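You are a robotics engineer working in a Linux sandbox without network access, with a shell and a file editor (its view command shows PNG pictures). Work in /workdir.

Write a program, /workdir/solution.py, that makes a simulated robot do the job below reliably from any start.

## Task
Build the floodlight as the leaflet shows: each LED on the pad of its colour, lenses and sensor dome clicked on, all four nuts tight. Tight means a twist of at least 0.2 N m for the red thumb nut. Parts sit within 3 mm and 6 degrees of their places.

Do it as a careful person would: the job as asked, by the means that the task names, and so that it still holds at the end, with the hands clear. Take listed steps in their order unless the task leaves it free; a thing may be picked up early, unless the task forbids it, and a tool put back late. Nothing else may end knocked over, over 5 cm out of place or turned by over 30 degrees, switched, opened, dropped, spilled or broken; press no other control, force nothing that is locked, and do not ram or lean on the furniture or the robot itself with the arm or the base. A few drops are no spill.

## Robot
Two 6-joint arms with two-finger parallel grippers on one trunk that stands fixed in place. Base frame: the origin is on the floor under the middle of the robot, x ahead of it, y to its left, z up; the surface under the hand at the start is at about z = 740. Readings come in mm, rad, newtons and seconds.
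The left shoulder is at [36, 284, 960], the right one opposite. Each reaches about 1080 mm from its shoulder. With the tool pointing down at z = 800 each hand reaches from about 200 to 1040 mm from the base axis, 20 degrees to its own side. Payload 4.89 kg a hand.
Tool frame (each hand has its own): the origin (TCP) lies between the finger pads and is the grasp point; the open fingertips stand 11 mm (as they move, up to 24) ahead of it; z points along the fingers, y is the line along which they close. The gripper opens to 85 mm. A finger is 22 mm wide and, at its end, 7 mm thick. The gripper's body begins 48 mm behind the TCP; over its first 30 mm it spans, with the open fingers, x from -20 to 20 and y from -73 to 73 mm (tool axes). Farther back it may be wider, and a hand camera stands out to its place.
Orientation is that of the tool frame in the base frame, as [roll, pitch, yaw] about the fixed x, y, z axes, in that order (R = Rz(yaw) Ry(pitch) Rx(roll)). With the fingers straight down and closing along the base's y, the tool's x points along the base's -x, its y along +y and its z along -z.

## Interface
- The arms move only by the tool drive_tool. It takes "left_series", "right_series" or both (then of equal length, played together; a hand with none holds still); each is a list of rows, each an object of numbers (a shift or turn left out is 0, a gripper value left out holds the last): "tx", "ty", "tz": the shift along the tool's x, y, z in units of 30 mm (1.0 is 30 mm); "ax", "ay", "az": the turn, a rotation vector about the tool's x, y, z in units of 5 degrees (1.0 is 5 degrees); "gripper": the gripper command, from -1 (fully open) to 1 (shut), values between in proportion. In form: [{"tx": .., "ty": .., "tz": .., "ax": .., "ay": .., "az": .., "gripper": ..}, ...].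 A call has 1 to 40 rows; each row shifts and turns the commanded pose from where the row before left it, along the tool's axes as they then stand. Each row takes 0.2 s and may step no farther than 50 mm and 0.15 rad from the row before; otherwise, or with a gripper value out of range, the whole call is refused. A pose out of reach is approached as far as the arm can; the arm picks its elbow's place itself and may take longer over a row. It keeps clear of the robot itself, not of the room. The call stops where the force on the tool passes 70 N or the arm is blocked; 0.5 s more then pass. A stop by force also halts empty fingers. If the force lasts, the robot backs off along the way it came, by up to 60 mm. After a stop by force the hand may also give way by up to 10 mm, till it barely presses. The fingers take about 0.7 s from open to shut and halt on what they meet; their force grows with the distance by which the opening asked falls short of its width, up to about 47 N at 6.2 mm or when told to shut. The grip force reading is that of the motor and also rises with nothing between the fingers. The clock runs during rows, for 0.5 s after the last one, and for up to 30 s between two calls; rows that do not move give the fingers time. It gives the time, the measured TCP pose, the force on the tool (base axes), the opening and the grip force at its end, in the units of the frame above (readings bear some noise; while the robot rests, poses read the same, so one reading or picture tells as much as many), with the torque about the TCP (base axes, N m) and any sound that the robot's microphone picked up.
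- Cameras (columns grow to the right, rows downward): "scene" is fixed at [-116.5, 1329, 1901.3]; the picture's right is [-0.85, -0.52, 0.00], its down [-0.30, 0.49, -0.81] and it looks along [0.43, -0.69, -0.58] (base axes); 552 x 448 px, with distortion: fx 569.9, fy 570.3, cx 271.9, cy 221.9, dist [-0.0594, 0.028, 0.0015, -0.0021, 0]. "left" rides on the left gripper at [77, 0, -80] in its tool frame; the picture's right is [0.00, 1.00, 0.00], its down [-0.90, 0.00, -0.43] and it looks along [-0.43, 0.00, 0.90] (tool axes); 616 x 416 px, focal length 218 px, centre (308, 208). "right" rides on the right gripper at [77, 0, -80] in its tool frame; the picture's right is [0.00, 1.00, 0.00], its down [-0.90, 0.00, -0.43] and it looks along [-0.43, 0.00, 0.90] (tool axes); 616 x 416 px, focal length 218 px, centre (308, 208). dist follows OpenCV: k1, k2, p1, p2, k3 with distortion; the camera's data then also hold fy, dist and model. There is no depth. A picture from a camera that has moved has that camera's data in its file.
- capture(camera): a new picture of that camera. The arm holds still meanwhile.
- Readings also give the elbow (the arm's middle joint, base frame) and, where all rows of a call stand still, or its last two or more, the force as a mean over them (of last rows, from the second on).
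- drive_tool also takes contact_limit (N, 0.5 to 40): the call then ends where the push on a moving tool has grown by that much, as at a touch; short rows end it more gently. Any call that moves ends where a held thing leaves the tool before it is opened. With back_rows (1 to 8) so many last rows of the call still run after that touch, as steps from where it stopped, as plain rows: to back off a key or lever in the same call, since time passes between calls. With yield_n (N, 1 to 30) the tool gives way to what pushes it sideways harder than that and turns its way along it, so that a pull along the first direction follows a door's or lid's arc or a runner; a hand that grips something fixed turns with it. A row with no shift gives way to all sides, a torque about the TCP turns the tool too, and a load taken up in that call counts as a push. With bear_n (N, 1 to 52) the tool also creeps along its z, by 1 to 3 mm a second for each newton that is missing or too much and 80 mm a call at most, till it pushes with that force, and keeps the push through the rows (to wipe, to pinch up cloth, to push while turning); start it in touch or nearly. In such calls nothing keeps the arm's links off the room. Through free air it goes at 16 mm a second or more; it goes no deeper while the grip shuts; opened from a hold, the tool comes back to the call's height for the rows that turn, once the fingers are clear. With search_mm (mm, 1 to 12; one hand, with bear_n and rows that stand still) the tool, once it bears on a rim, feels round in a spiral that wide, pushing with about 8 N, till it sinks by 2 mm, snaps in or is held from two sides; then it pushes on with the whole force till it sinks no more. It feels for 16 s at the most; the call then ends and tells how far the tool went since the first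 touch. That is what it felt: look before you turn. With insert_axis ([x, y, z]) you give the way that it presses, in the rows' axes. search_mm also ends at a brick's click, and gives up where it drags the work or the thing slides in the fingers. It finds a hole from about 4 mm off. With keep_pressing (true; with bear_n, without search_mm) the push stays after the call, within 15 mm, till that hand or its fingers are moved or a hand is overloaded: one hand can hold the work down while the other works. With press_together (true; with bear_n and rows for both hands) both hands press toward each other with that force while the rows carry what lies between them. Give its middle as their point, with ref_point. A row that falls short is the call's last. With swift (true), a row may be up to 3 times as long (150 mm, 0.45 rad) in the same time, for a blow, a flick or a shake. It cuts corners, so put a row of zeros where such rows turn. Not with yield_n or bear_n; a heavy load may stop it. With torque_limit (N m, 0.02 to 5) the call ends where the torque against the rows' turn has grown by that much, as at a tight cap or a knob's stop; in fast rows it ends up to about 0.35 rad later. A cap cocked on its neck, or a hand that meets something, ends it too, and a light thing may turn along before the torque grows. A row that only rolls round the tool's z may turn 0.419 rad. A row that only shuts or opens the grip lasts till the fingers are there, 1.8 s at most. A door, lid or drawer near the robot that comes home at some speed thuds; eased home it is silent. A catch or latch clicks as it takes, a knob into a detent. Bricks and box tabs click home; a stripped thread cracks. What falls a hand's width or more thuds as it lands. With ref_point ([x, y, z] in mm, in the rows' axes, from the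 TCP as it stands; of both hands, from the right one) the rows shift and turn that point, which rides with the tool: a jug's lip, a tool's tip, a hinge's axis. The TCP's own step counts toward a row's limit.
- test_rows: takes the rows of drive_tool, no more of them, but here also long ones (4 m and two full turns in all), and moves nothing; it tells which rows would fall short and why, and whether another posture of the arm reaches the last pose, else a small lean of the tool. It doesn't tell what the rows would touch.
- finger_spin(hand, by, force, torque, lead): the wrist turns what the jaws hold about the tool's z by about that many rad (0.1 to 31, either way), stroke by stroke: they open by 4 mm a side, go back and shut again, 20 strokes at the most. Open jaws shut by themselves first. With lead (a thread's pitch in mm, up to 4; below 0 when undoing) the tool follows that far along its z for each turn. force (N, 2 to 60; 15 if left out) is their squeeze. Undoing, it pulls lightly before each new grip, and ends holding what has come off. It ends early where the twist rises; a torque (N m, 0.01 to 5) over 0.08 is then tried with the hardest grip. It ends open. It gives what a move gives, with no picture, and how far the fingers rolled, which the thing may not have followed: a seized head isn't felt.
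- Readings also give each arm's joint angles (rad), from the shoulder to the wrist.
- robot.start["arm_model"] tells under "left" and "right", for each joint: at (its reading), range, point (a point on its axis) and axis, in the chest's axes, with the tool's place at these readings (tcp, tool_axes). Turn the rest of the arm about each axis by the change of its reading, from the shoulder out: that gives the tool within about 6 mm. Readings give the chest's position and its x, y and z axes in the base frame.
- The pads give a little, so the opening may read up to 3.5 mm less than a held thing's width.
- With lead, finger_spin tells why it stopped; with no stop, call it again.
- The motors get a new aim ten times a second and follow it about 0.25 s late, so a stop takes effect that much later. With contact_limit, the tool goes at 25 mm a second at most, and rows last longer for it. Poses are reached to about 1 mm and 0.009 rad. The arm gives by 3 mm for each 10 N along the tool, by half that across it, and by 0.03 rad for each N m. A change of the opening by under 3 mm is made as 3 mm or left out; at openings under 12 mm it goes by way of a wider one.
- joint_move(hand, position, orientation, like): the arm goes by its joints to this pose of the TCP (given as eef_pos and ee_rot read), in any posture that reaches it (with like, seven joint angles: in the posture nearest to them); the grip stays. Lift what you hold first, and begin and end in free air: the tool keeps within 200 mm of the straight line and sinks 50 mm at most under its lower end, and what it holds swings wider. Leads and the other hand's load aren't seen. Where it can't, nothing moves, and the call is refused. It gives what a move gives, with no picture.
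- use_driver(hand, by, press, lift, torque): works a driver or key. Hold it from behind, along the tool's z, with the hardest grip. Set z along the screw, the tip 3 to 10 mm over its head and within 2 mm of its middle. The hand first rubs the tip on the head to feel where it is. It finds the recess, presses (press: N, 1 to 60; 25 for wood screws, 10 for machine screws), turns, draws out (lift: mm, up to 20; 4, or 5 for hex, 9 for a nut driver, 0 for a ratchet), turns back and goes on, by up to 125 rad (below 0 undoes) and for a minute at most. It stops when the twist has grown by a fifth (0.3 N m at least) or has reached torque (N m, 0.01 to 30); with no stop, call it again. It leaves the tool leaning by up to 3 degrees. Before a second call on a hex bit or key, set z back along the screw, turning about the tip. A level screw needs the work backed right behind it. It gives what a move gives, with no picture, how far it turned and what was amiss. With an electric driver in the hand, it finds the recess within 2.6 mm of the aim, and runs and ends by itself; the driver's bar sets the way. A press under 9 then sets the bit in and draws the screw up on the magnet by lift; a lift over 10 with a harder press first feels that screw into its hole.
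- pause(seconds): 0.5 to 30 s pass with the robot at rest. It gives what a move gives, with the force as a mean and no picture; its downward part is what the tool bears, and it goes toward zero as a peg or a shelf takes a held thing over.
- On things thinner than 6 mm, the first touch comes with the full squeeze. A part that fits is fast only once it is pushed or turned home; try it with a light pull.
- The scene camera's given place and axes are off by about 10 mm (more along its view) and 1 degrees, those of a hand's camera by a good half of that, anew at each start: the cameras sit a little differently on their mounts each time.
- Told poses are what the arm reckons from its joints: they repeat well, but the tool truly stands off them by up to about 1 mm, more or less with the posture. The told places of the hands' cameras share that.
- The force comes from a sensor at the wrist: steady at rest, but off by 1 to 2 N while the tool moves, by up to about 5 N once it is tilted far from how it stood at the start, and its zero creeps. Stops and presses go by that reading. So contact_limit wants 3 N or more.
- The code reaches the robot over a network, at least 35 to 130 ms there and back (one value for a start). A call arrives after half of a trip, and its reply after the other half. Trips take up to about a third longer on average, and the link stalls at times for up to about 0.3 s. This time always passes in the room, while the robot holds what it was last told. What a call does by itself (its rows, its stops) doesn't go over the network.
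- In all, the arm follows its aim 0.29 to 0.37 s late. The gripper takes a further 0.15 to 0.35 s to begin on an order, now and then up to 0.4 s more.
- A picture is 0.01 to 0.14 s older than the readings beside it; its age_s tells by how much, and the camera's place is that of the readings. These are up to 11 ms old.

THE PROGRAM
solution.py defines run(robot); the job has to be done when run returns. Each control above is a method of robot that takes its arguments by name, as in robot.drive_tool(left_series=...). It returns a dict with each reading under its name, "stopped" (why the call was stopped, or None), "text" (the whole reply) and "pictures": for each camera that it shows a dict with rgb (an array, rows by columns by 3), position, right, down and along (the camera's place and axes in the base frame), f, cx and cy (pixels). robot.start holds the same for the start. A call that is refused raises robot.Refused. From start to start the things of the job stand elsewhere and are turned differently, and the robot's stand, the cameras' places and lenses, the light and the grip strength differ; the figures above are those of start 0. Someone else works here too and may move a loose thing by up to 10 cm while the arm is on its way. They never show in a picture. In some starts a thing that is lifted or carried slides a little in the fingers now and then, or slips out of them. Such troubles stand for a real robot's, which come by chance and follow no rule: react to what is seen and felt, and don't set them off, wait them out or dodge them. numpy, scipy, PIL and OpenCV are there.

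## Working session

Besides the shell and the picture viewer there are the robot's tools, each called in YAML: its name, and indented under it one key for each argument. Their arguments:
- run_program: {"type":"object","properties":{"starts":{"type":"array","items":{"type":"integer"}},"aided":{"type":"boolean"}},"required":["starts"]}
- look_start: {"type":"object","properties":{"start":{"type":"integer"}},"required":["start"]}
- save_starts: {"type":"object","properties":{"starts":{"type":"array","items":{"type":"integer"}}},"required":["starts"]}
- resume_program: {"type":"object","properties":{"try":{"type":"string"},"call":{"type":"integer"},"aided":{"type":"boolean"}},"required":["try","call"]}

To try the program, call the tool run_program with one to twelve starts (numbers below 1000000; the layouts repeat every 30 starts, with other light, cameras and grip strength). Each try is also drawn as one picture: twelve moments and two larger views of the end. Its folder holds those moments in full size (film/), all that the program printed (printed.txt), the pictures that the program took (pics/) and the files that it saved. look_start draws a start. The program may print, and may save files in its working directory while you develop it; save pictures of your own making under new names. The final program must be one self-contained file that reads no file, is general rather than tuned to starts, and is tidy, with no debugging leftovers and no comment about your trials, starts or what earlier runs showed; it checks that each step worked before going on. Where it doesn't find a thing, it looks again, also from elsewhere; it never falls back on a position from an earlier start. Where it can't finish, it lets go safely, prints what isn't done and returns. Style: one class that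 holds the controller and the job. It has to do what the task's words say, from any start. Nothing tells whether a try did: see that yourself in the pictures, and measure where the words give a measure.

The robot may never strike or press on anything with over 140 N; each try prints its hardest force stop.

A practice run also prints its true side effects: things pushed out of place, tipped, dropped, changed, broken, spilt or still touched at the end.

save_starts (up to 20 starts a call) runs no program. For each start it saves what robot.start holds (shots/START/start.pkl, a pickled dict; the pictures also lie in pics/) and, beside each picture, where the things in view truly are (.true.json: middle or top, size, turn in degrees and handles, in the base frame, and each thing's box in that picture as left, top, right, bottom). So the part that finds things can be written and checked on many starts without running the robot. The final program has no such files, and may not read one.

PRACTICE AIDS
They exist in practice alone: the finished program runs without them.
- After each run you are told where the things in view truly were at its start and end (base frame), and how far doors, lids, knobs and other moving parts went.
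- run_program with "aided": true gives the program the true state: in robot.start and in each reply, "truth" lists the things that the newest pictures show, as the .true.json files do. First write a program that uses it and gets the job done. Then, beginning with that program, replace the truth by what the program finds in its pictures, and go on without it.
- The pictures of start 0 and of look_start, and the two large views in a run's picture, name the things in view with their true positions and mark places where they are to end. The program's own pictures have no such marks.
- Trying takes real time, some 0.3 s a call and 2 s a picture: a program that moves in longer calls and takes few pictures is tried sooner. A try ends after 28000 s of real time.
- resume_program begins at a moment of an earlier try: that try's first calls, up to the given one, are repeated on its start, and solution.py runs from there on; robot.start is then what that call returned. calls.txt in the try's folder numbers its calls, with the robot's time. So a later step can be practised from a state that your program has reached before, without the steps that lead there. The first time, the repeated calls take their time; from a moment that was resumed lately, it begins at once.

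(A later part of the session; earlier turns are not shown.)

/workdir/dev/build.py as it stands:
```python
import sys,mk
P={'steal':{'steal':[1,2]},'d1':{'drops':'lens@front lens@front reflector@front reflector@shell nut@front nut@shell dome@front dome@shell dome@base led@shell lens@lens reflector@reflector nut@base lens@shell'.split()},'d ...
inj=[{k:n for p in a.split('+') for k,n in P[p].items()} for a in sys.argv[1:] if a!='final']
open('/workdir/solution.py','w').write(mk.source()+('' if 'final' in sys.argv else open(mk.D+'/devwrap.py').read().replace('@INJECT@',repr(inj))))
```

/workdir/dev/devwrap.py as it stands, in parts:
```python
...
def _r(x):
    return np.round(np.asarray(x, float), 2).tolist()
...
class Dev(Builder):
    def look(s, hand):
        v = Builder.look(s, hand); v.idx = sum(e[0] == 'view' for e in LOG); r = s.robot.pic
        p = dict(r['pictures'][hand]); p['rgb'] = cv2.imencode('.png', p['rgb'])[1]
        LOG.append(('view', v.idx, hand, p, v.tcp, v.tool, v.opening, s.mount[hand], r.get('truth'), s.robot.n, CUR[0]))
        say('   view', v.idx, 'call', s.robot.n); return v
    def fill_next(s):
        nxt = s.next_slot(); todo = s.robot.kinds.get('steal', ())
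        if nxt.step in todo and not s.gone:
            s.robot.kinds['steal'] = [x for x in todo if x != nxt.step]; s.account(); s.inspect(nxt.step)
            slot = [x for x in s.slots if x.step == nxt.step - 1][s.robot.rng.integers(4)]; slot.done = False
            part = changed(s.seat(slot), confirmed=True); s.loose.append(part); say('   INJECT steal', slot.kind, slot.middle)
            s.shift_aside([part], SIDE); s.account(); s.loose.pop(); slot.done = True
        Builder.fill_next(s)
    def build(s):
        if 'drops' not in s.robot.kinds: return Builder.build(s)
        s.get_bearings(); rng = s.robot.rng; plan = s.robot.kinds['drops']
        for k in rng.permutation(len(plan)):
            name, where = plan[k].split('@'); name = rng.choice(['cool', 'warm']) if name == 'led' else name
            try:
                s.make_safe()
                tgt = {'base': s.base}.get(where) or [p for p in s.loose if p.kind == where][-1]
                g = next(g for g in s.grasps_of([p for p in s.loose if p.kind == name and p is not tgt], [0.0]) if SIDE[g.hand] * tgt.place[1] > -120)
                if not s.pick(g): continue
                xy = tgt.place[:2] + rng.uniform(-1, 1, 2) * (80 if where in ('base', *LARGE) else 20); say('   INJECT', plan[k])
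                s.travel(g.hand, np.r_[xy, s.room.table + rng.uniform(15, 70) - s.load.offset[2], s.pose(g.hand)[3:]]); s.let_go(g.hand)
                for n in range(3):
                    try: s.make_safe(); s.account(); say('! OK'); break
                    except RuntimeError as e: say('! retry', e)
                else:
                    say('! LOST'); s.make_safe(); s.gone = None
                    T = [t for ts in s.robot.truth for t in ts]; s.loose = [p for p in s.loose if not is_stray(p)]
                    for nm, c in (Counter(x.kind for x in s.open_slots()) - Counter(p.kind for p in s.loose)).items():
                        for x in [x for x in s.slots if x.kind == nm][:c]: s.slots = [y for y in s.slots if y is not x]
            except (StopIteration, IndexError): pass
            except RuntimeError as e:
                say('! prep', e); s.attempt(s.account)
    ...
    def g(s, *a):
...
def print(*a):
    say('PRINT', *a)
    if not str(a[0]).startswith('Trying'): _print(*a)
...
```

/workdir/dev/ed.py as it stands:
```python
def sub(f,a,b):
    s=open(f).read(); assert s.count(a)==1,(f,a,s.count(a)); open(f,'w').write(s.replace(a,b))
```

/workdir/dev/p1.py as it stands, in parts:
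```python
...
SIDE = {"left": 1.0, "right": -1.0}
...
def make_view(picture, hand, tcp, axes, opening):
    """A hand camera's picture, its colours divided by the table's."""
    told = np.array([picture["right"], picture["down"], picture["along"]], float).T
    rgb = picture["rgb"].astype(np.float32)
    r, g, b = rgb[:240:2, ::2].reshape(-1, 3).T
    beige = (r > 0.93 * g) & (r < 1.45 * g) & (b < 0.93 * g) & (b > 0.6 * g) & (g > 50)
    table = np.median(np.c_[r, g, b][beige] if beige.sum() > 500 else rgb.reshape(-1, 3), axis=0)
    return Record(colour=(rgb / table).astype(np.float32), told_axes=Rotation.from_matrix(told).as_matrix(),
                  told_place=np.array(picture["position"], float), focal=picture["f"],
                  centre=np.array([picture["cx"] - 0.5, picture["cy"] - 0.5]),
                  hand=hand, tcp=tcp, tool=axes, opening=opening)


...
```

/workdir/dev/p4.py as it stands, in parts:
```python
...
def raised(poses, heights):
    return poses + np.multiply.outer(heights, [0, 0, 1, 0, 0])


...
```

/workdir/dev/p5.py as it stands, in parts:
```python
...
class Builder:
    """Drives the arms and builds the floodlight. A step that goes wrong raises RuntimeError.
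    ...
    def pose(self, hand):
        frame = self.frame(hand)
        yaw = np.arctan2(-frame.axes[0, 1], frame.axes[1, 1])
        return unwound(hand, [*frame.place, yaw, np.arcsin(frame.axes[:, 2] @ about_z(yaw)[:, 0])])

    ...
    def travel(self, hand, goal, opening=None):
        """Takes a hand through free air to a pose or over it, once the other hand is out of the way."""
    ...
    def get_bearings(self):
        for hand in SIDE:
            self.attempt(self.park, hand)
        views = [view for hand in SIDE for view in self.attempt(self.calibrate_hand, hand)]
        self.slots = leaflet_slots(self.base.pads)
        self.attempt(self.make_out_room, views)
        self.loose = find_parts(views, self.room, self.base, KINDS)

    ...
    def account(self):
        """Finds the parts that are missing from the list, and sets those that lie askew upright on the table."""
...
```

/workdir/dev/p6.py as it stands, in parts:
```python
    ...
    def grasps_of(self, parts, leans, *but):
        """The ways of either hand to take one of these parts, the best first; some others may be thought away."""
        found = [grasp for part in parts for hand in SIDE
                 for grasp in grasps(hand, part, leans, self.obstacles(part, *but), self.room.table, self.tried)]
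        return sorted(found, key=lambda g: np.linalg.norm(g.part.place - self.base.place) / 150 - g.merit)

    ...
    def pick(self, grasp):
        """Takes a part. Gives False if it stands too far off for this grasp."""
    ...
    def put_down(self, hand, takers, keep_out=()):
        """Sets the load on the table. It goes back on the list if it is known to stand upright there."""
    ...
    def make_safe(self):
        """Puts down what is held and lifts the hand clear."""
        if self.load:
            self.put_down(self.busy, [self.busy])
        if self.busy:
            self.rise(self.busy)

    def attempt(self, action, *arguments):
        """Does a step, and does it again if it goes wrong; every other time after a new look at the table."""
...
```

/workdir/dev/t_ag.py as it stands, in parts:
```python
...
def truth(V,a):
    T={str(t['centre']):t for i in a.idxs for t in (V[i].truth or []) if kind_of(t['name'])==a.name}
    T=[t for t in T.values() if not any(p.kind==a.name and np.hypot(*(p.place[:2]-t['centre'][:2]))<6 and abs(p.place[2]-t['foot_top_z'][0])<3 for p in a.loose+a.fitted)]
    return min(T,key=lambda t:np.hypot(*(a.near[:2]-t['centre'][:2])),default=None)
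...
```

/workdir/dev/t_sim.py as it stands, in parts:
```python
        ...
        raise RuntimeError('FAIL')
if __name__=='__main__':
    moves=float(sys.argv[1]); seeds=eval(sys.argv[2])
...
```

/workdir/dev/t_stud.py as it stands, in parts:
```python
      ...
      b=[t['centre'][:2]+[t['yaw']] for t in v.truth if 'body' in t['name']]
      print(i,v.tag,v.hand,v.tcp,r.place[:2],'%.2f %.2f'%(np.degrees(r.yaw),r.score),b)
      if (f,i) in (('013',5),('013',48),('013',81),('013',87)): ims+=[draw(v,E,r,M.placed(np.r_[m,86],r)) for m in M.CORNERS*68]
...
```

run_program:
  starts: [210,211,212,213,214,215,216,217,218,219]
  aided: false

```text
start 210: the program ran to its end; ended at 1834 s after 711 calls; force stops 0; side effects: none; picture: runs/029_start210/film.png
truly, at the start (base frame, mm): warm flood led middle [532.0, -12.0, 746.0], turned 114.0 degrees; flood reflector middle [831.0, 483.0, 756.0], turned 98.0 degrees; cool flood led middle [637.0, 283.0, 746.0], turned -105.0 degrees; flood reflector middle [743.0, 453.0, 756.0], turned 120.0 degrees; warm flood led middle [422.0, -175.0, 746.0], turned -83.0 degrees; flood reflector middle [525.0, 71.0, 756.0], turned -35.0 degrees; cool flood led middle [550.0, -102.0, 746.0], turned -117.0 degrees; flood reflector middle [506.0, 292.0, 756.0], turned 80.0 degrees; floodlight shell middle [813.0, 237.0, 763.0], turned -68.0 degrees; floodlight front middle [795.0, -215.0, 748.0], turned -90.0 degrees; flood lens middle [637.0, -250.0, 745.0], turned 28.0 degrees; red thumb nut middle [615.0, 375.0, 747.0], turned 108.0 degrees; flood lens middle [430.0, -109.0, 745.0], turned 87.0 degrees; red thumb nut middle [602.0, 209.0, 747.0], turned -15.0 degrees; flood lens middle [750.0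, -371.0, 745.0], turned -92.0 degrees; red thumb nut middle [786.0, -453.0, 747.0], turned 96.0 degrees
truly, at the end (base frame, mm): warm flood led middle [736.0, -20.0, 776.0], turned 90.0 degrees; flood reflector middle [664.0, 52.0, 791.0], turned 81.0 degrees; cool flood led middle [664.0, -20.0, 776.0], turned -90.0 degrees; flood reflector middle [665.0, -20.0, 791.0], turned 105.0 degrees; warm flood led middle [664.0, 52.0, 776.0], turned -180.0 degrees; flood reflector middle [736.0, -20.0, 791.0], turned -12.0 degrees; cool flood led middle [736.0, 52.0, 776.0], turned -90.0 degrees; flood reflector middle [737.0, 51.0, 791.0], turned 80.0 degrees; floodlight shell middle [700.0, 16.0, 793.0], turned -90.0 degrees; floodlight front middle [699.0, 15.0, 824.0], turned -90.0 degrees; flood lens middle [736.0, -20.0, 810.0], turned 28.0 degrees; red thumb nut middle [768.0, 84.0, 827.0], turned 84.0 degrees; flood lens middle [737.0, 51.0, 810.0], turned 64.0 degrees; red thumb nut middle [768.0, -52.0, 827.0], turned -30.0 degrees; flood lens middle [664.0, 52.0, 810.0], turned -84.0 degrees; red thumb nut middle [632.0, 83.0, 827.0], turned 114.0 degrees
The floodlight is built.

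start 211: the program ran to its end; ended at 1863 s after 697 calls; force stops 0; side effects: none; picture: runs/029_start211/film.png
truly, at the start (base frame, mm): warm flood led middle [580.0, 85.0, 746.0], turned -135.0 degrees; flood reflector middle [532.0, 184.0, 756.0], turned 59.0 degrees; cool flood led middle [443.0, 170.0, 746.0], turned -1.0 degrees; flood reflector middle [644.0, 454.0, 756.0], turned 114.0 degrees; warm flood led middle [590.0, -54.0, 746.0], turned -89.0 degrees; flood reflector middle [679.0, 223.0, 756.0], turned 147.0 degrees; cool flood led middle [468.0, 36.0, 746.0], turned -98.0 degrees; flood reflector middle [886.0, 413.0, 756.0], turned 94.0 degrees; floodlight shell middle [845.0, 245.0, 763.0], turned -90.0 degrees; floodlight front middle [829.0, -230.0, 748.0], turned -99.0 degrees; flood lens middle [609.0, -143.0, 745.0], turned 16.0 degrees; red thumb nut middle [697.0, 352.0, 747.0], turned 54.0 degrees; flood lens middle [527.0, -148.0, 745.0], turned 6.0 degrees; red thumb nut middle [594.0, 315.0, 747.0], turned 101.0 degrees; flood lens middle [566.0, -369.0, 745.0], turned -157.0 degrees; red thumb nut middle [833.0, -398.0, 747.0], turned 107.0 degrees
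truly, at the end (base frame, mm): flood reflector middle [787.0, 52.0, 791.0], turned 74.0 degrees; cool flood led middle [714.0, -20.0, 776.0], turned 0.0 degrees; flood reflector middle [714.0, 52.0, 791.0], turned 99.0 degrees; warm flood led middle [714.0, 52.0, 776.0], turned -90.0 degrees; flood reflector middle [786.0, -20.0, 791.0], turned 154.0 degrees; flood reflector middle [713.0, -21.0, 791.0], turned 86.0 degrees; floodlight shell middle [749.0, 16.0, 793.0], turned -90.0 degrees; floodlight front middle [750.0, 16.0, 824.0], turned -90.0 degrees; flood lens middle [786.0, -20.0, 810.0], turned 1.0 degrees; red thumb nut middle [818.0, 83.0, 827.0], turned 30.0 degrees; flood lens middle [787.0, 52.0, 810.0], turned -10.0 degrees; red thumb nut middle [682.0, -53.0, 827.0], turned 86.0 degrees; flood lens middle [713.0, -21.0, 810.0], turned -149.0 degrees; red thumb nut middle [682.0, 83.0, 827.0], turned 91.0 degrees; flood lens middle [714.0, 52.0, 810.0], turned 22.0 degrees; red thumb nut middle [818.0, -53.0, 827.0], turned -64.0 degrees
Trying again: the reflector part has slipped out of the fingers.
The floodlight is built.

start 212: the program ran to its end; ended at 1772 s after 655 calls; force stops 0; side effects: none; picture: runs/029_start212/film.png
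truly, at the start (base frame, mm): warm flood led middle [517.0, 62.0, 746.0], turned -61.0 degrees; flood reflector middle [643.0, 257.0, 756.0], turned -105.0 degrees; cool flood led middle [599.0, 152.0, 746.0], turned -110.0 degrees; flood reflector middle [487.0, 325.0, 756.0], turned 84.0 degrees; warm flood led middle [847.0, -39.0, 746.0], turned -115.0 degrees; flood reflector middle [489.0, 160.0, 756.0], turned -60.0 degrees; cool flood led middle [513.0, -13.0, 746.0], turned -175.0 degrees; flood reflector middle [619.0, 355.0, 756.0], turned 165.0 degrees; floodlight shell middle [784.0, 244.0, 763.0], turned -89.0 degrees; floodlight front middle [795.0, -215.0, 748.0], turned -90.0 degrees; flood lens middle [545.0, -240.0, 745.0], turned -30.0 degrees; red thumb nut middle [801.0, 425.0, 747.0], turned -81.0 degrees; flood lens middle [628.0, -300.0, 745.0], turned 71.0 degrees; red thumb nut middle [714.0, 381.0, 747.0], turned 33.0 degrees; flood lens middle [650.0, -138.0, 745.0], turned -133.0 degrees; red thumb nut middle [587.0, -389.0, 747.0], turned 173.0 degrees
truly, at the end (base frame, mm): flood reflector middle [736.0, -21.0, 791.0], turned -105.0 degrees; cool flood led middle [736.0, 52.0, 776.0], turned -90.0 degrees; flood reflector middle [663.0, 52.0, 791.0], turned 77.0 degrees; warm flood led middle [663.0, 51.0, 776.0], turned -90.0 degrees; flood reflector middle [736.0, 52.0, 791.0], turned -45.0 degrees; cool flood led middle [664.0, -21.0, 776.0], turned -180.0 degrees; flood reflector middle [664.0, -21.0, 791.0], turned 159.0 degrees; floodlight shell middle [699.0, 15.0, 793.0], turned -90.0 degrees; floodlight front middle [700.0, 16.0, 824.0], turned -90.0 degrees; flood lens middle [736.0, 52.0, 810.0], turned -37.0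 degrees; red thumb nut middle [631.0, 83.0, 827.0], turned -107.0 degrees; flood lens middle [664.0, -21.0, 810.0], turned 71.0 degrees; red thumb nut middle [767.0, 83.0, 827.0], turned 3.0 degrees; flood lens middle [736.0, -21.0, 810.0], turned -96.0 degrees; red thumb nut middle [632.0, -53.0, 827.0], turned 169.0 degrees; flood lens middle [663.0, 52.0, 810.0], turned -14.0 degrees
Trying again: the reflector part has slipped out of the fingers.
The floodlight is built.

start 213: the program ran to its end; ended at 1994 s after 779 calls; force stops 0; side effects: none; picture: runs/029_start213/film.png
truly, at the start (base frame, mm): warm flood led middle [787.0, -116.0, 746.0], turned 126.0 degrees; flood reflector middle [656.0, 23.0, 756.0], turned -47.0 degrees; cool flood led middle [872.0, 422.0, 746.0], turned 137.0 degrees; flood reflector middle [987.0, 91.0, 756.0], turned 47.0 degrees; warm flood led middle [604.0, 113.0, 746.0], turned 152.0 degrees; flood reflector middle [983.0, 433.0, 756.0], turned -115.0 degrees; cool flood led middle [597.0, -144.0, 746.0], turned -13.0 degrees; flood reflector middle [682.0, 165.0, 756.0], turned -67.0 degrees; floodlight shell middle [907.0, 238.0, 763.0], turned -96.0 degrees; floodlight front middle [932.0, -208.0, 748.0], turned -90.0 degrees; flood lens middle [688.0, -228.0, 745.0], turned -30.0 degrees; red thumb nut middle [642.0, 290.0, 747.0], turned -59.0 degrees; flood lens middle [972.0, -363.0, 745.0], turned -141.0 degrees; red thumb nut middle [762.0, 452.0, 747.0], turned 70.0 degrees; flood lens middle [714.0, -66.0, 745.0], turned 177.0 degrees; red thumb nut middle [704.0, -129.0, 747.0], turned -114.0 degrees
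truly, at the end (base frame, mm): warm flood led middle [777.0, 52.0, 776.0], turned -179.0 degrees; flood reflector middle [850.0, -18.0, 791.0], turned -23.0 degrees; cool flood led middle [778.0, -20.0, 776.0], turned 91.0 degrees; flood reflector middle [777.0, 53.0, 791.0], turned 92.0 degrees; warm flood led middle [850.0, -19.0, 776.0], turned -180.0 degrees; flood reflector middle [778.0, -19.0, 791.0], turned -113.0 degrees; cool flood led middle [850.0, 53.0, 776.0], turned 1.0 degrees; flood reflector middle [850.0, 53.0, 791.0], turned -59.0 degrees; floodlight shell middle [814.0, 17.0, 793.0], turned -89.0 degrees; floodlight front middle [813.0, 16.0, 824.0], turned -90.0 degrees; flood lens middle [850.0, 53.0, 810.0], turned 16.0 degrees; red thumb nut middle [881.0, 85.0, 827.0], turned -73.0 degrees; flood lens middle [777.0, 53.0, 810.0], turned -126.0 degrees; red thumb nut middle [745.0, 84.0, 827.0], turned 29.0 degrees; flood lens middle [850.0, -18.0, 810.0], turned -161.0 degrees; red thumb nut middle [882.0, -51.0, 827.0], turned -144.0 degrees
Trying again: the warm part has slipped out of the fingers.
The floodlight is built.

start 214: the program ran to its end; ended at 2105 s after 840 calls; force stops 0; side effects: none; picture: runs/029_start214/film.png
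truly, at the start (base frame, mm): warm flood led middle [838.0, 18.0, 746.0], turned 19.0 degrees; flood reflector middle [434.0, 55.0, 756.0], turned -108.0 degrees; cool flood led middle [574.0, 213.0, 746.0], turned 95.0 degrees; flood reflector middle [628.0, 503.0, 756.0], turned -66.0 degrees; warm flood led middle [608.0, -126.0, 746.0], turned -123.0 degrees; flood reflector middle [402.0, 202.0, 756.0], turned 99.0 degrees; cool flood led middle [383.0, -91.0, 746.0], turned -158.0 degrees; flood reflector middle [537.0, 111.0, 756.0], turned 80.0 degrees; floodlight shell middle [720.0, 286.0, 763.0], turned -92.0 degrees; floodlight front middle [764.0, -189.0, 748.0], turned -82.0 degrees; flood lens middle [536.0, 18.0, 745.0], turned 70.0 degrees; red thumb nut middle [603.0, 374.0, 747.0], turned 176.0 degrees; flood lens middle [500.0, -234.0, 745.0], turned -8.0 degrees; red thumb nut middle [784.0, 432.0, 747.0], turned 9.0 degrees; flood lens middle [843.0, -458.0, 745.0], turned -54.0 degrees; red thumb nut middle [600.0, -432.0, 747.0], turned 76.0 degrees
truly, at the end (base frame, mm): warm flood led middle [736.0, -21.0, 776.0], turned 0.0 degrees; flood reflector middle [737.0, 51.0, 791.0], turned -46.0 degrees; cool flood led middle [736.0, 51.0, 776.0], turned 90.0 degrees; flood reflector middle [665.0, 51.0, 791.0], turned -87.0 degrees; warm flood led middle [664.0, 51.0, 776.0], turned -180.0 degrees; flood reflector middle [664.0, -21.0, 791.0], turned 114.0 degrees; cool flood led middle [664.0, -21.0, 776.0], turned -180.0 degrees; flood reflector middle [735.0, -22.0, 791.0], turned 43.0 degrees; floodlight shell middle [700.0, 15.0, 793.0], turned -90.0 degrees; floodlight front middle [700.0, 14.0, 824.0], turned -90.0 degrees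; flood lens middle [735.0, -22.0, 810.0], turned 40.0 degrees; red thumb nut middle [768.0, 83.0, 827.0], turned 146.0 degrees; flood lens middle [664.0, -21.0, 810.0], turned -15.0 degrees; red thumb nut middle [632.0, -53.0, 827.0], turned -32.0 degrees; flood lens middle [665.0, 51.0, 810.0], turned -9.0 degrees; red thumb nut middle [632.0, 83.0, 827.0], turned 85.0 degrees
Trying again: the reflector part has slipped out of the fingers.
Trying again: the fingers did not close on the reflector part.
The floodlight is built.

start 215: the program ran to its end; ended at 2358 s after 940 calls; force stops 0; side effects: none; picture: runs/029_start215/film.png
truly, at the start (base frame, mm): warm flood led middle [724.0, -228.0, 746.0], turned -140.0 degrees; flood reflector middle [660.0, 240.0, 756.0], turned -162.0 degrees; cool flood led middle [606.0, 326.0, 746.0], turned 41.0 degrees; flood reflector middle [995.0, 442.0, 756.0], turned 73.0 degrees; warm flood led middle [615.0, 109.0, 746.0], turned -67.0 degrees; flood reflector middle [712.0, 83.0, 756.0], turned -2.0 degrees; cool flood led middle [985.0, 67.0, 746.0], turned -143.0 degrees; flood reflector middle [812.0, 109.0, 756.0], turned -115.0 degrees; floodlight shell middle [945.0, 195.0, 763.0], turned -90.0 degrees; floodlight front middle [902.0, -242.0, 748.0], turned -75.0 degrees; flood lens middle [882.0, -411.0, 745.0], turned -164.0 degrees; red thumb nut middle [715.0, 359.0, 747.0], turned -144.0 degrees; flood lens middle [558.0, -179.0, 745.0], turned 161.0 degrees; red thumb nut middle [951.0, 338.0, 747.0], turned -69.0 degrees; flood lens middle [638.0, -114.0, 745.0], turned -65.0 degrees; red thumb nut middle [1008.0, -488.0, 747.0], turned 91.0 degrees
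truly, at the end (base frame, mm): warm flood led middle [770.0, 1.0, 776.0], turned 180.0 degrees; flood reflector middle [770.0, -70.0, 791.0], turned -155.0 degrees; cool flood led middle [842.0, 1.0, 776.0], turned 0.0 degrees; flood reflector middle [770.0, 1.0, 791.0], turned 74.0 degrees; warm flood led middle [842.0, -71.0, 776.0], turned -90.0 degrees; flood reflector middle [842.0, -70.0, 791.0], turned -76.0 degrees; cool flood led middle [770.0, -71.0, 776.0], turned -90.0 degrees; flood reflector middle [842.0, 2.0, 791.0], turned -99.0 degrees; floodlight shell middle [806.0, -35.0, 793.0], turned -90.0 degrees; floodlight front middle [806.0, -35.0, 824.0], turned -90.0 degrees; flood lens middle [770.0, 1.0, 810.0], turned -155.0 degrees; red thumb nut middle [874.0, 33.0, 827.0], turned -159.0 degrees; flood lens middle [842.0, 2.0, 810.0], turned 146.0 degrees; red thumb nut middle [738.0, -103.0, 827.0], turned -85.0 degrees; flood lens middle [842.0, -70.0, 810.0], turned -78.0 degrees; red thumb nut middle [738.0, 33.0, 827.0], turned 88.0 degrees
Trying again: the lens part did not sit right.
Trying again: the front part does not go into its seat.
Trying again: the nut part has slipped out of the fingers.
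Trying again: the nut part did not sit right.
The floodlight is built.

start 216: the program ran to its end; ended at 2201 s after 963 calls; force stops 0; side effects: none; picture: runs/029_start216/film.png
truly, at the start (base frame, mm): warm flood led middle [544.0, 13.0, 746.0], turned -98.0 degrees; flood reflector middle [657.0, 171.0, 756.0], turned 28.0 degrees; cool flood led middle [656.0, -40.0, 746.0], turned 112.0 degrees; flood reflector middle [671.0, 323.0, 756.0], turned -126.0 degrees; warm flood led middle [650.0, -392.0, 746.0], turned 171.0 degrees; flood reflector middle [628.0, 73.0, 756.0], turned -97.0 degrees; cool flood led middle [578.0, -148.0, 746.0], turned -152.0 degrees; flood reflector middle [900.0, 334.0, 756.0], turned 162.0 degrees; floodlight shell middle [877.0, 175.0, 763.0], turned -90.0 degrees; floodlight front middle [821.0, -307.0, 748.0], turned -95.0 degrees; flood lens middle [671.0, -253.0, 745.0], turned -68.0 degrees; red thumb nut middle [668.0, 240.0, 747.0], turned -132.0 degrees; flood lens middle [786.0, -571.0, 745.0], turned -41.0 degrees; red thumb nut middle [570.0, 103.0, 747.0], turned -178.0 degrees; flood lens middle [656.0, -128.0, 745.0], turned -63.0 degrees; red thumb nut middle [681.0, -457.0, 747.0], turned -100.0 degrees
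truly, at the end (base frame, mm): warm flood led middle [544.0, 13.0, 746.0], turned -98.0 degrees; flood reflector middle [657.0, 171.0, 756.0], turned 28.0 degrees; cool flood led middle [656.0, -40.0, 746.0], turned 112.0 degrees; flood reflector middle [671.0, 323.0, 756.0], turned -126.0 degrees; warm flood led middle [832.0, -121.0, 776.0], turned -180.0 degrees; flood reflector middle [628.0, 73.0, 756.0], turned -97.0 degrees; cool flood led middle [578.0, -148.0, 746.0], turned -152.0 degrees; flood reflector middle [900.0, 334.0, 756.0], turned 162.0 degrees; floodlight shell middle [877.0, 175.0, 763.0], turned -90.0 degrees; floodlight front middle [821.0, -307.0, 748.0], turned -95.0 degrees; flood lens middle [671.0, -253.0, 745.0], turned -68.0 degrees; red thumb nut middle [668.0, 240.0, 747.0], turned -132.0 degrees; flood lens middle [786.0, -571.0, 745.0], turned -41.0 degrees; red thumb nut middle [570.0, 103.0, 747.0], turned -178.0 degrees; flood lens middle [656.0, -128.0, 745.0], turned -63.0 degrees; red thumb nut middle [681.0, -457.0, 747.0], turned -100.0 degrees
Trying again: the fingers did not close on the warm part.
Trying again: the fingers did not close on the warm part.
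Trying again: the fingers did not close on the warm part.
Trying again: the fingers did not close on the warm part.
Trying again: the fingers did not close on the warm part.
Trying again: the fingers did not close on the warm part.
Trying again: the fingers did not close on the warm part.
Trying again: the fingers did not close on the warm part.
Trying again: the fingers did not close on the warm part.
Trying again: the fingers did not close on the warm part.
Stopped: the step failed each time. Not fitted: cool, warm, cool, warm, reflector, reflector, reflector, reflector, lens, lens, lens, lens, shell, front, nut, nut, nut, nut, dome.

start 217: the program ran to its end; ended at 1735 s after 658 calls; force stops 0; side effects: none; picture: runs/029_start217/film.png
truly, at the start (base frame, mm): warm flood led middle [574.0, 56.0, 746.0], turned -117.0 degrees; flood reflector middle [538.0, 232.0, 756.0], turned -7.0 degrees; cool flood led middle [509.0, 21.0, 746.0], turned 12.0 degrees; flood reflector middle [634.0, 175.0, 756.0], turned 177.0 degrees; warm flood led middle [463.0, -164.0, 746.0], turned 147.0 degrees; flood reflector middle [839.0, -21.0, 756.0], turned 133.0 degrees; cool flood led middle [568.0, -90.0, 746.0], turned -135.0 degrees; flood reflector middle [923.0, 297.0, 756.0], turned -63.0 degrees; floodlight shell middle [786.0, 182.0, 763.0], turned -89.0 degrees; floodlight front middle [765.0, -249.0, 748.0], turned -92.0 degrees; flood lens middle [566.0, -188.0, 745.0], turned -43.0 degrees; red thumb nut middle [587.0, 113.0, 747.0], turned -99.0 degrees; flood lens middle [680.0, -408.0, 745.0], turned 138.0 degrees; red thumb nut middle [740.0, 342.0, 747.0], turned -88.0 degrees; flood lens middle [554.0, -301.0, 745.0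], turned -43.0 degrees; red thumb nut middle [512.0, -397.0, 747.0], turned 30.0 degrees
truly, at the end (base frame, mm): warm flood led middle [664.0, 0.0, 776.0], turned -90.0 degrees; flood reflector middle [664.0, -72.0, 791.0], turned 1.0 degrees; cool flood led middle [664.0, -72.0, 776.0], turned 0.0 degrees; flood reflector middle [736.0, 0.0, 791.0], turned -176.0 degrees; warm flood led middle [736.0, -72.0, 776.0], turned -180.0 degrees; flood reflector middle [736.0, -72.0, 791.0], turned 118.0 degrees; cool flood led middle [736.0, 0.0, 776.0], turned -90.0 degrees; flood reflector middle [663.0, 0.0, 791.0], turned -62.0 degrees; floodlight shell middle [700.0, -35.0, 793.0], turned -90.0 degrees; floodlight front middle [699.0, -35.0, 824.0], turned -90.0 degrees; flood lens middle [736.0, -72.0, 810.0], turned -50.0 degrees; red thumb nut middle [768.0, -103.0, 827.0], turned -96.0 degrees; flood lens middle [664.0, -72.0, 810.0], turned 153.0 degrees; red thumb nut middle [767.0, 33.0, 827.0], turned -99.0 degrees; flood lens middle [736.0, 0.0, 810.0], turned -43.0 degrees; red thumb nut middle [632.0, -104.0, 827.0], turned 27.0 degrees
The floodlight is built.

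start 218: the program ran to its end; ended at 2835 s after 1522 calls; force stops 2, the hardest at 100 N; side effects: none; picture: runs/029_start218/film.png
truly, at the start (base frame, mm): warm flood led middle [490.0, 90.0, 746.0], turned -176.0 degrees; flood reflector middle [496.0, 246.0, 756.0], turned -123.0 degrees; cool flood led middle [666.0, -381.0, 746.0], turned -144.0 degrees; flood reflector middle [541.0, -85.0, 756.0], turned 170.0 degrees; warm flood led middle [616.0, -295.0, 746.0], turned -60.0 degrees; flood reflector middle [883.0, 312.0, 756.0], turned -68.0 degrees; cool flood led middle [609.0, -45.0, 746.0], turned -113.0 degrees; flood reflector middle [641.0, 275.0, 756.0], turned -79.0 degrees; floodlight shell middle [738.0, 114.0, 763.0], turned 96.0 degrees; floodlight front middle [799.0, -283.0, 748.0], turned -93.0 degrees; flood lens middle [671.0, -464.0, 745.0], turned -40.0 degrees; red thumb nut middle [597.0, 207.0, 747.0], turned -88.0 degrees; flood lens middle [774.0, -440.0, 745.0], turned -94.0 degrees; red thumb nut middle [460.0, 4.0, 747.0], turned -154.0 degrees; flood lens middle [543.0, -235.0, 745.0], turned 89.0 degrees; red thumb nut middle [623.0, -140.0, 747.0], turned -86.0 degrees
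truly, at the end (base frame, mm): warm flood led middle [866.0, 223.0, 779.0], turned 124.0 degrees; flood reflector middle [763.0, 75.0, 757.0], turned 108.0 degrees; cool flood led middle [804.0, 182.0, 779.0], turned -127.0 degrees; flood reflector middle [852.0, 180.0, 791.0], turned 132.0 degrees; warm flood led middle [852.0, 179.0, 776.0], turned -113.0 degrees; flood reflector middle [645.0, 207.0, 764.0], turned -88.0 degrees; cool flood led middle [896.0, 244.0, 780.0], turned -56.0 degrees; flood reflector middle [1046.0, 321.0, 757.0], turned -59.0 degrees; floodlight shell middle [787.0, 337.0, 783.0], turned -80.0 degrees; floodlight front middle [799.0, -283.0, 748.0], turned -93.0 degrees; flood lens middle [774.0, 87.0, 766.0], turned 156.0 degrees; red thumb nut middle [597.0, 207.0, 747.0], turned -88.0 degrees; flood lens middle [1046.0, 337.0, 766.0], turned -61.0 degrees; red thumb nut middle [460.0, 4.0, 747.0], turned -154.0 degrees; flood lens middle [852.0, 180.0, 810.0], turned 68.0 degrees; flood lens middle [645.0, 207.0, 745.0], turned -145.0 degrees
Trying again: the reflector part is not where it was.
Trying again: the shell part does not go into its seat.
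Trying again: the shell part has slipped out of the fingers.
Trying again: a part does not stay upright.
Trying again: a part does not stay upright.
Trying again: the left arm did not get to its goal: None.
Trying again: the left arm did not get to its goal: None.
Trying again: the left arm did not get to its goal: None.
Trying again: the left arm did not get to its goal: stopped in row 9 (left hand): the force on the tool passed its limit at 70 N (the readings are from after the stop); the commanded pose is now the measured one.
Trying again: a part does not stay upright.
Trying again: the shell part has slipped out of the fingers.
Stopped: the step failed each time. Not fitted: shell, front, nut, nut, nut, nut, dome.

start 219: the program ran to its end; ended at 2023 s after 801 calls; force stops 0; side effects: none; picture: runs/029_start219/film.png
truly, at the start (base frame, mm): warm flood led middle [560.0, 214.0, 746.0], turned -24.0 degrees; flood reflector middle [832.0, 379.0, 756.0], turned 156.0 degrees; cool flood led middle [382.0, -11.0, 746.0], turned -114.0 degrees; flood reflector middle [422.0, 190.0, 756.0], turned -38.0 degrees; warm flood led middle [519.0, 27.0, 746.0], turned -7.0 degrees; flood reflector middle [533.0, 432.0, 756.0], turned 87.0 degrees; cool flood led middle [540.0, -252.0, 746.0], turned 62.0 degrees; flood reflector middle [525.0, 312.0, 756.0], turned -75.0 degrees; floodlight shell middle [745.0, 245.0, 763.0], turned -90.0 degrees; floodlight front middle [745.0, -215.0, 748.0], turned -90.0 degrees; flood lens middle [375.0, -216.0, 745.0], turned 154.0 degrees; red thumb nut middle [591.0, 273.0, 747.0], turned 69.0 degrees; flood lens middle [587.0, -352.0, 745.0], turned -167.0 degrees; red thumb nut middle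 [761.0, 459.0, 747.0], turned 141.0 degrees; flood lens middle [570.0, -142.0, 745.0], turned -117.0 degrees; red thumb nut middle [481.0, -115.0, 747.0], turned -53.0 degrees
truly, at the end (base frame, mm): warm flood led middle [614.0, 51.0, 776.0], turned 0.0 degrees; flood reflector middle [614.0, -22.0, 791.0], turned 134.0 degrees; cool flood led middle [686.0, 52.0, 776.0], turned -90.0 degrees; flood reflector middle [685.0, -21.0, 791.0], turned -23.0 degrees; warm flood led middle [686.0, -21.0, 776.0], turned 0.0 degrees; flood reflector middle [614.0, 51.0, 791.0], turned 72.0 degrees; cool flood led middle [614.0, -21.0, 776.0], turned 0.0 degrees; flood reflector middle [687.0, 51.0, 791.0], turned -76.0 degrees; floodlight shell middle [650.0, 15.0, 793.0], turned -90.0 degrees; floodlight front middle [651.0, 15.0, 824.0], turned -90.0 degrees; flood lens middle [687.0, 51.0, 810.0], turned 140.0 degrees; red thumb nut middle [718.0, 83.0, 827.0], turned 52.0 degrees; flood lens middle [614.0, -22.0, 810.0], turned -160.0 degrees; red thumb nut middle [582.0, 83.0, 827.0], turned 108.0 degrees; flood lens middle [685.0, -21.0, 810.0], turned -79.0 degrees; red thumb nut middle [718.0, -53.0, 827.0], turned -92.0 degrees
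Trying again: the cool part is not where it was.
Trying again: the cool part has slipped out of the fingers.
The floodlight is built.
```

```bash
cd /workdir; ls runs/029_start216; ls runs/029_start216/pics | wc -l; ls runs/029_start216/pics | sed -n '1,6p;60,64p' | tr '\n' ' '; sed -n '28,36p' runs/029_start216/calls.txt | cut -c1-260
```

```text
calls.txt
film
film.png
pics
printed.txt
solution.py
776
000_left.json 000_left.png 000_right.json 000_right.png 000_scene.json 000_scene.png 1000_left.png 1002_left.json 1002_left.png 1013_left.json 1013_left.png 28 51.8 s drive_tool
29 55.7 s drive_tool
30 56.8 s drive_tool
31 57.9 s drive_tool
32 59.1 s drive_tool
33 60.2 s drive_tool
34 62.5 s drive_tool
35 65.0 s drive_tool
36 70.4 s drive_tool
```

View /workdir/runs/029_start218/film.png

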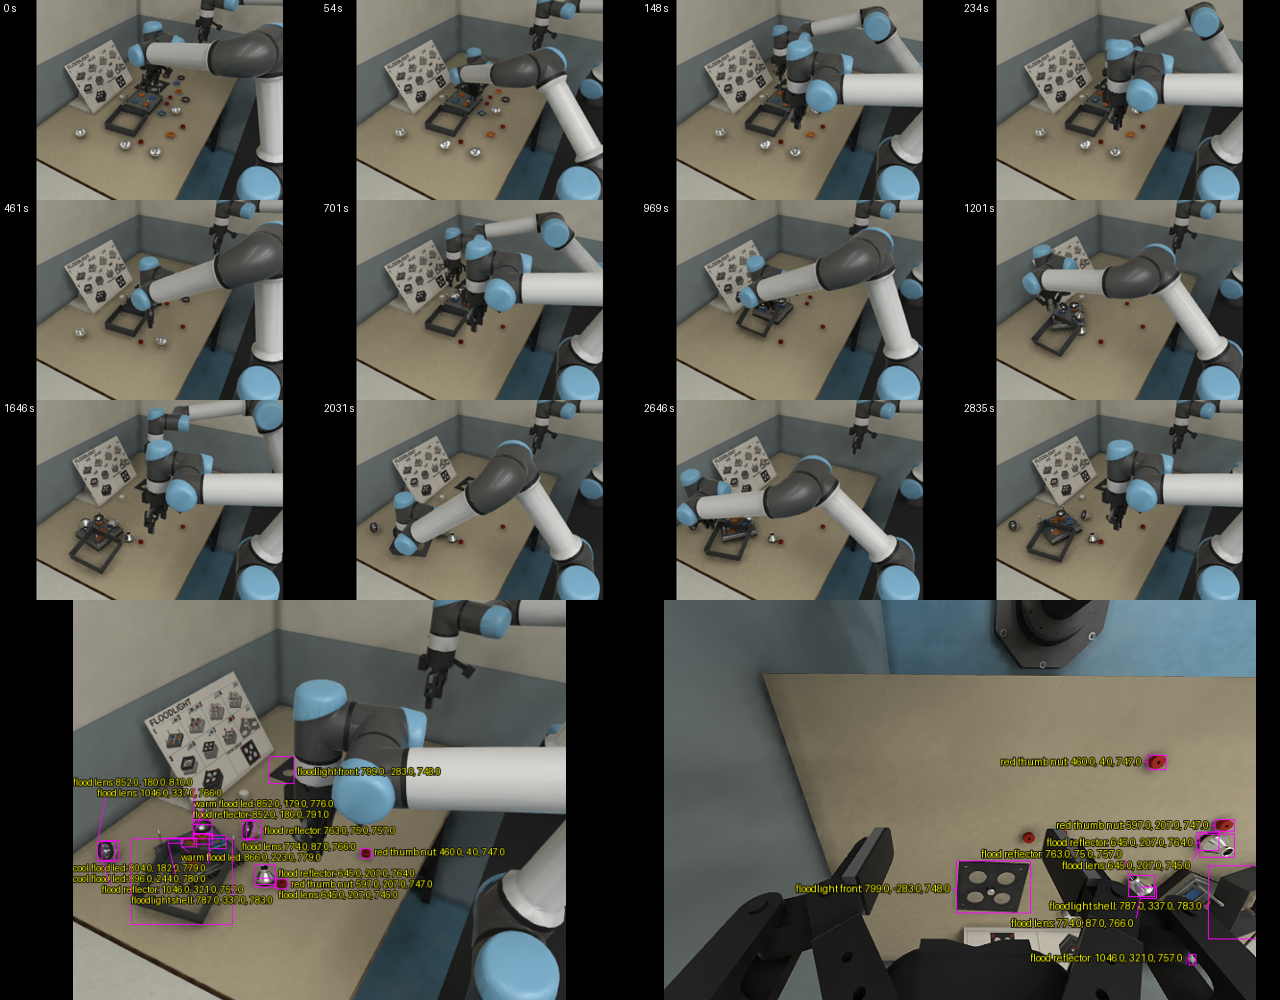

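```bash
cd /workdir/dev; cat > pics.py <<'E'
"""pics.py RUN a b = list tool poses of the pictures a..b ; pics.py RUN show i j k"""
import sys,glob,json,os,numpy as np,cv2
np.set_printoptions(precision=1,suppress=True)
def load(run):
    fs=sorted(glob.glob(f'/workdir/runs/{run}/pics/*.json'),key=lambda f:int(os.path.basename(f).split('_')[0]))
    return [f for f in fs if not os.path.basename(f).startswith('000')]
def tcp(f):
    j=json.load(open(f)); j=j.get('camera',j) if isinstance(j.get('camera'),dict) else j
    r,d,a,p=(np.array(j[k],float) for k in ('right','down','along','position'))
    x=-0.9*d-0.43*a; z=-0.43*d+0.9*a; x/=np.linalg.norm(x); z/=np.linalg.norm(z)
    return p-77*x+80*z,np.arctan2(-r[0],r[1]),np.arccos(-z[2])
if __name__=='__main__':
    fs=load(sys.argv[1])
    if sys.argv[2]=='show':
        ims=[cv2.imread(fs[int(i)][:-4]+'png') for i in sys.argv[3:]]
        for i,im in zip(sys.argv[3:],ims): cv2.putText(im,i,(5,25),0,0.8,(0,255,255),2)
        ims+=[ims[0]*0]*(len(ims)%2); cv2.imwrite('m.png',np.vstack([np.hstack(ims[k:k+2]) for k in range(0,len(ims),2)]))
    else:
        for i in range(int(sys.argv[2]),int(sys.argv[3])):
            p,y,l=tcp(fs[i]); print(i,os.path.basename(fs[i])[:-5],p,'%.2f %.2f'%(y,l))
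E
head -c 400 ../runs/029_start218/pics/000_left.json; echo; python pics.py 029_start218 90 108
```

```text
{"position": [522.2, 94.0, 1084.9], "right": [-0.0009, 1.0, -0.0012], "down": [0.9025, 0.0013, 0.4306], "along": [0.4306, -0.0007, -0.9025], "f": 217.5, "cx": 308.0, "cy": 208.0, "age_s": 0.05}
90 484_right [ 714.5 -121.9  901.3] 0.01 0.00
91 488_right [ 671.8 -465.4  793.6] -0.26 0.00
92 494_right [ 671.  -465.3  766.7] -0.26 0.00
93 496_right [ 715.3 -120.6  843.4] 0.01 0.00
94 515_right [ 714.3 -121.6  900.4] 0.01 0.00
95 536_right [ 943.1 -549.5  792.2] -1.31 0.15
96 543_right [ 944.  -550.   765.3] -1.31 0.15
97 551_right [713.4 -48.4 901.3] -0.01 0.00
98 555_right [ 665.9 -405.9  793.6] -0.26 0.00
99 559_right [ 666.5 -405.2  767.5] -0.26 0.00
100 561_right [714.6 -48.7 844.2] 0.01 0.01
101 577_right [714.2 -48.8 901. ] 0.01 0.00
102 586_left [752.2 -82.9 898.7] -0.01 0.01
103 590_left [729.7 197.9 828.6] 0.11 0.01
104 598_left [729.5 198.5 792.8] 0.11 0.00
105 600_left [750.4   3.  894.7] 0.02 0.02
106 611_left [822.2 192.3 912.1] -2.57 0.02
107 613_left [761.3 218.9 912.3] -1.37 0.02
```

```bash
cd /workdir/dev && python pics.py 029_start218 show 103 104 105 108
```

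```text
(no output)
```

View /workdir/dev/m.png

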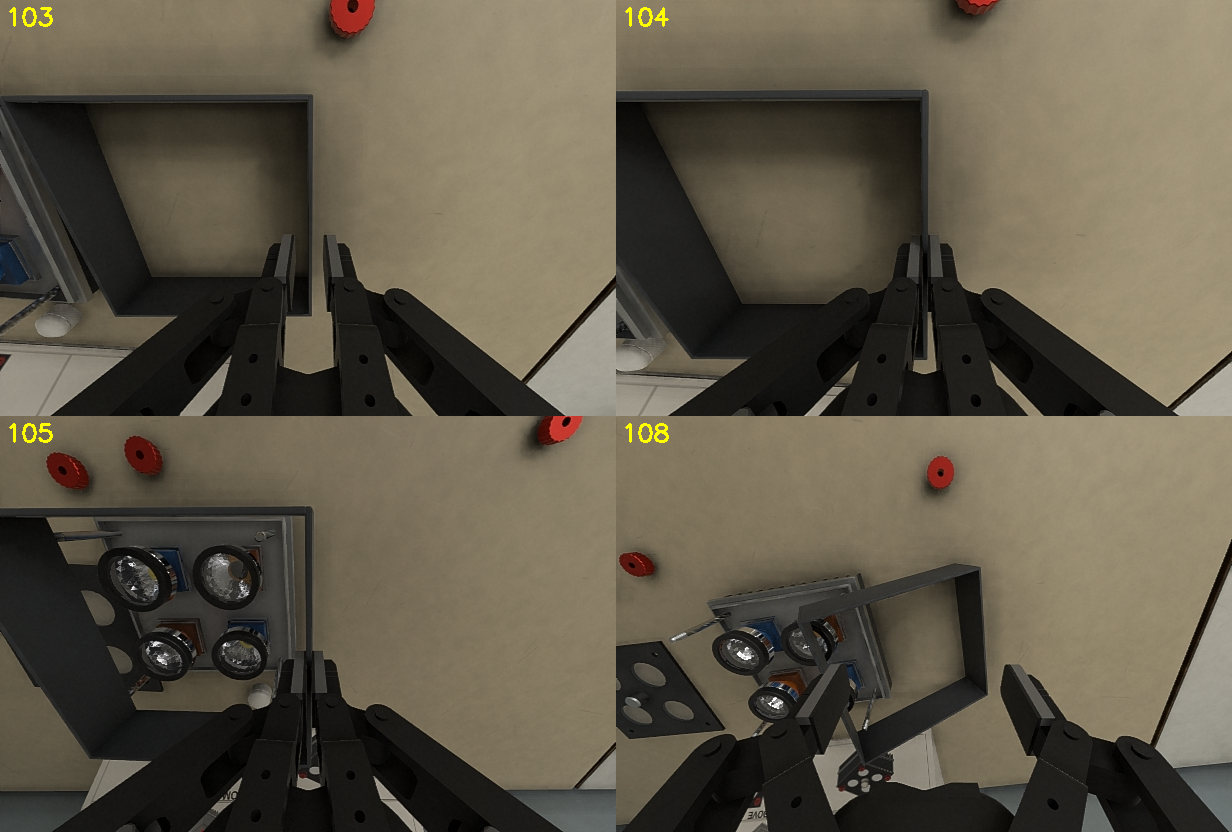

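```bash
cd /workdir/dev && C=../runs/029_start218/calls.txt; n=$(grep -n capture $C | sed -n 104p | cut -d: -f1); sed -n "$n,$((n+22))p" $C | tr '\n' ';'; echo; python pics.py 029_start218 110 150 | awk '$0 !~ / 9[01][0-9]\.[0-9]*\]/ && $0 !~ / 9[01][0-9]\. *\]/'; echo; python pics.py 029_start216 24 42
```

```text
538 910.4 s capture;539 911.9 s drive_tool;540 913.0 s drive_tool;541 914.0 s drive_tool;542 915.0 s drive_tool;543 917.3 s drive_tool;544 918.5 s drive_tool;545 918.6 s capture;546 921.7 s drive_tool;547 921.7 s capture;548 922.9 s drive_tool;549 926.1 s drive_tool;550 927.3 s drive_tool;551 928.1 s drive_tool;552 928.9 s drive_tool;553 929.8 s drive_tool;554 931.0 s drive_tool;555 933.6 s drive_tool;556 935.4 s drive_tool;557 940.9 s drive_tool;558 940.9 s capture;559 944.3 s drive_tool;560 944.4 s capture;
111 626_left [686.7 157.  826.1] -1.57 0.29
112 636_left [ 525.9  370.9 1010.8] -0.00 0.00
113 638_left [ 525.8  151.5 1009.3] -0.00 0.00
114 640_left [ 646.5   31.9 1009.5] -0.00 0.00
115 642_left [ 765.7  152.1 1010.9] -0.00 0.00
116 644_left [ 846.3  292.1 1011. ] -0.00 0.15
117 646_left [ 765.6  371.1 1010.3] -0.00 0.00
118 650_right [ 525.9 -369.9 1011.7] 0.00 0.00
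119 652_right [ 525.  -151.  1011.1] 0.00 0.00
120 654_right [ 644.4  -29.7 1009.9] 0.00 0.00
121 657_right [ 765.7 -150.6 1012. ] 0.00 0.00
122 659_right [ 845.7 -290.5 1011.3] 0.00 0.15
123 661_right [ 765.  -370.7 1011.3] 0.00 0.00
134 690_left [836.1 239.2 826.2] 1.03 0.15
140 718_left [710.8 269.6 809.5] -1.33 0.14
146 746_left [708.9 306.7 811. ] 1.53 0.16

24 089_right [ 759.3 -120.5  900.4] 0.00 0.00
25 094_right [ 869.3 -548.4  798.9] -1.04 0.15
26 101_right [ 868.9 -547.3  771.2] -1.05 0.15
27 111_right [ 832.8 -119.9  901.3] 0.00 0.01
28 116_right [ 651.5 -391.6  798.7] -0.16 0.00
29 124_right [ 650.3 -392.4  770.3] -0.16 0.00
30 126_right [ 834.6 -121.   829.8] -0.00 0.00
31 143_right [ 834.  -120.8  901.1] -0.00 0.01
32 157_right [865.9 -72.1 880.3] -2.19 0.00
33 159_right [798.6 -72.  880.5] -1.00 0.01
34 161_right [ 773.3 -133.5  880.6] 0.21 0.01
35 163_right [ 822.7 -179.9  880. ] 1.41 0.01
36 166_right [ 882.6 -150.2  881.3] 2.61 0.00
37 168_right [ 525.9 -370.9 1011.4] 0.00 0.01
38 171_right [ 525.3 -150.2 1011.8] 0.00 0.00
39 173_right [ 645.5  -30.4 1011.7] 0.00 0.00
40 175_right [ 764.9 -151.5 1010.9] 0.00 0.00
41 177_right [ 845.5 -290.3 1011.2] 0.00 0.15
```

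```bash
cd /workdir/dev && mkdir -p old5 && cp p?.py old5/ && python - <<'E'
from ed import sub
sub('devwrap.py','''        if 'drops' not in s.robot.kinds: return Builder.build(s)
''','''        if 'sag' in s.robot.kinds:
            s.get_bearings()
            for n in range(2):
                for _ in range(3):
                    try:
                        s.make_safe(); s.account(); g = s.grasps_of([p for p in s.loose if p.kind == 'shell'], [0.0])[0]
                        if not s.pick(g): continue
                        s.travel(g.hand, raised(s.pose(g.hand), 100)); s.look(g.hand); r = s.reading
                        print('shell', [(t['centre'][2], t.get('tilt')) for t in s.robot.truth[-1] if 'shell' in t['name']], _r(s.pose(g.hand)[2]), r[g.hand + '_grip_width'], r[g.hand + '_grip_force'])
                        s.put_down(g.hand, SIDE); break
                    except RuntimeError as e: print(e)
            s.attempt(s.pull_base)
            for n in range(2): s.make_safe(); s.fill_next()
            return
        if 'drops' not in s.robot.kinds: return Builder.build(s)
''')
sub('build.py',"P={","P={'sag':{'sag':1},")
E
python build.py sag
```

```text
(no output)
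```

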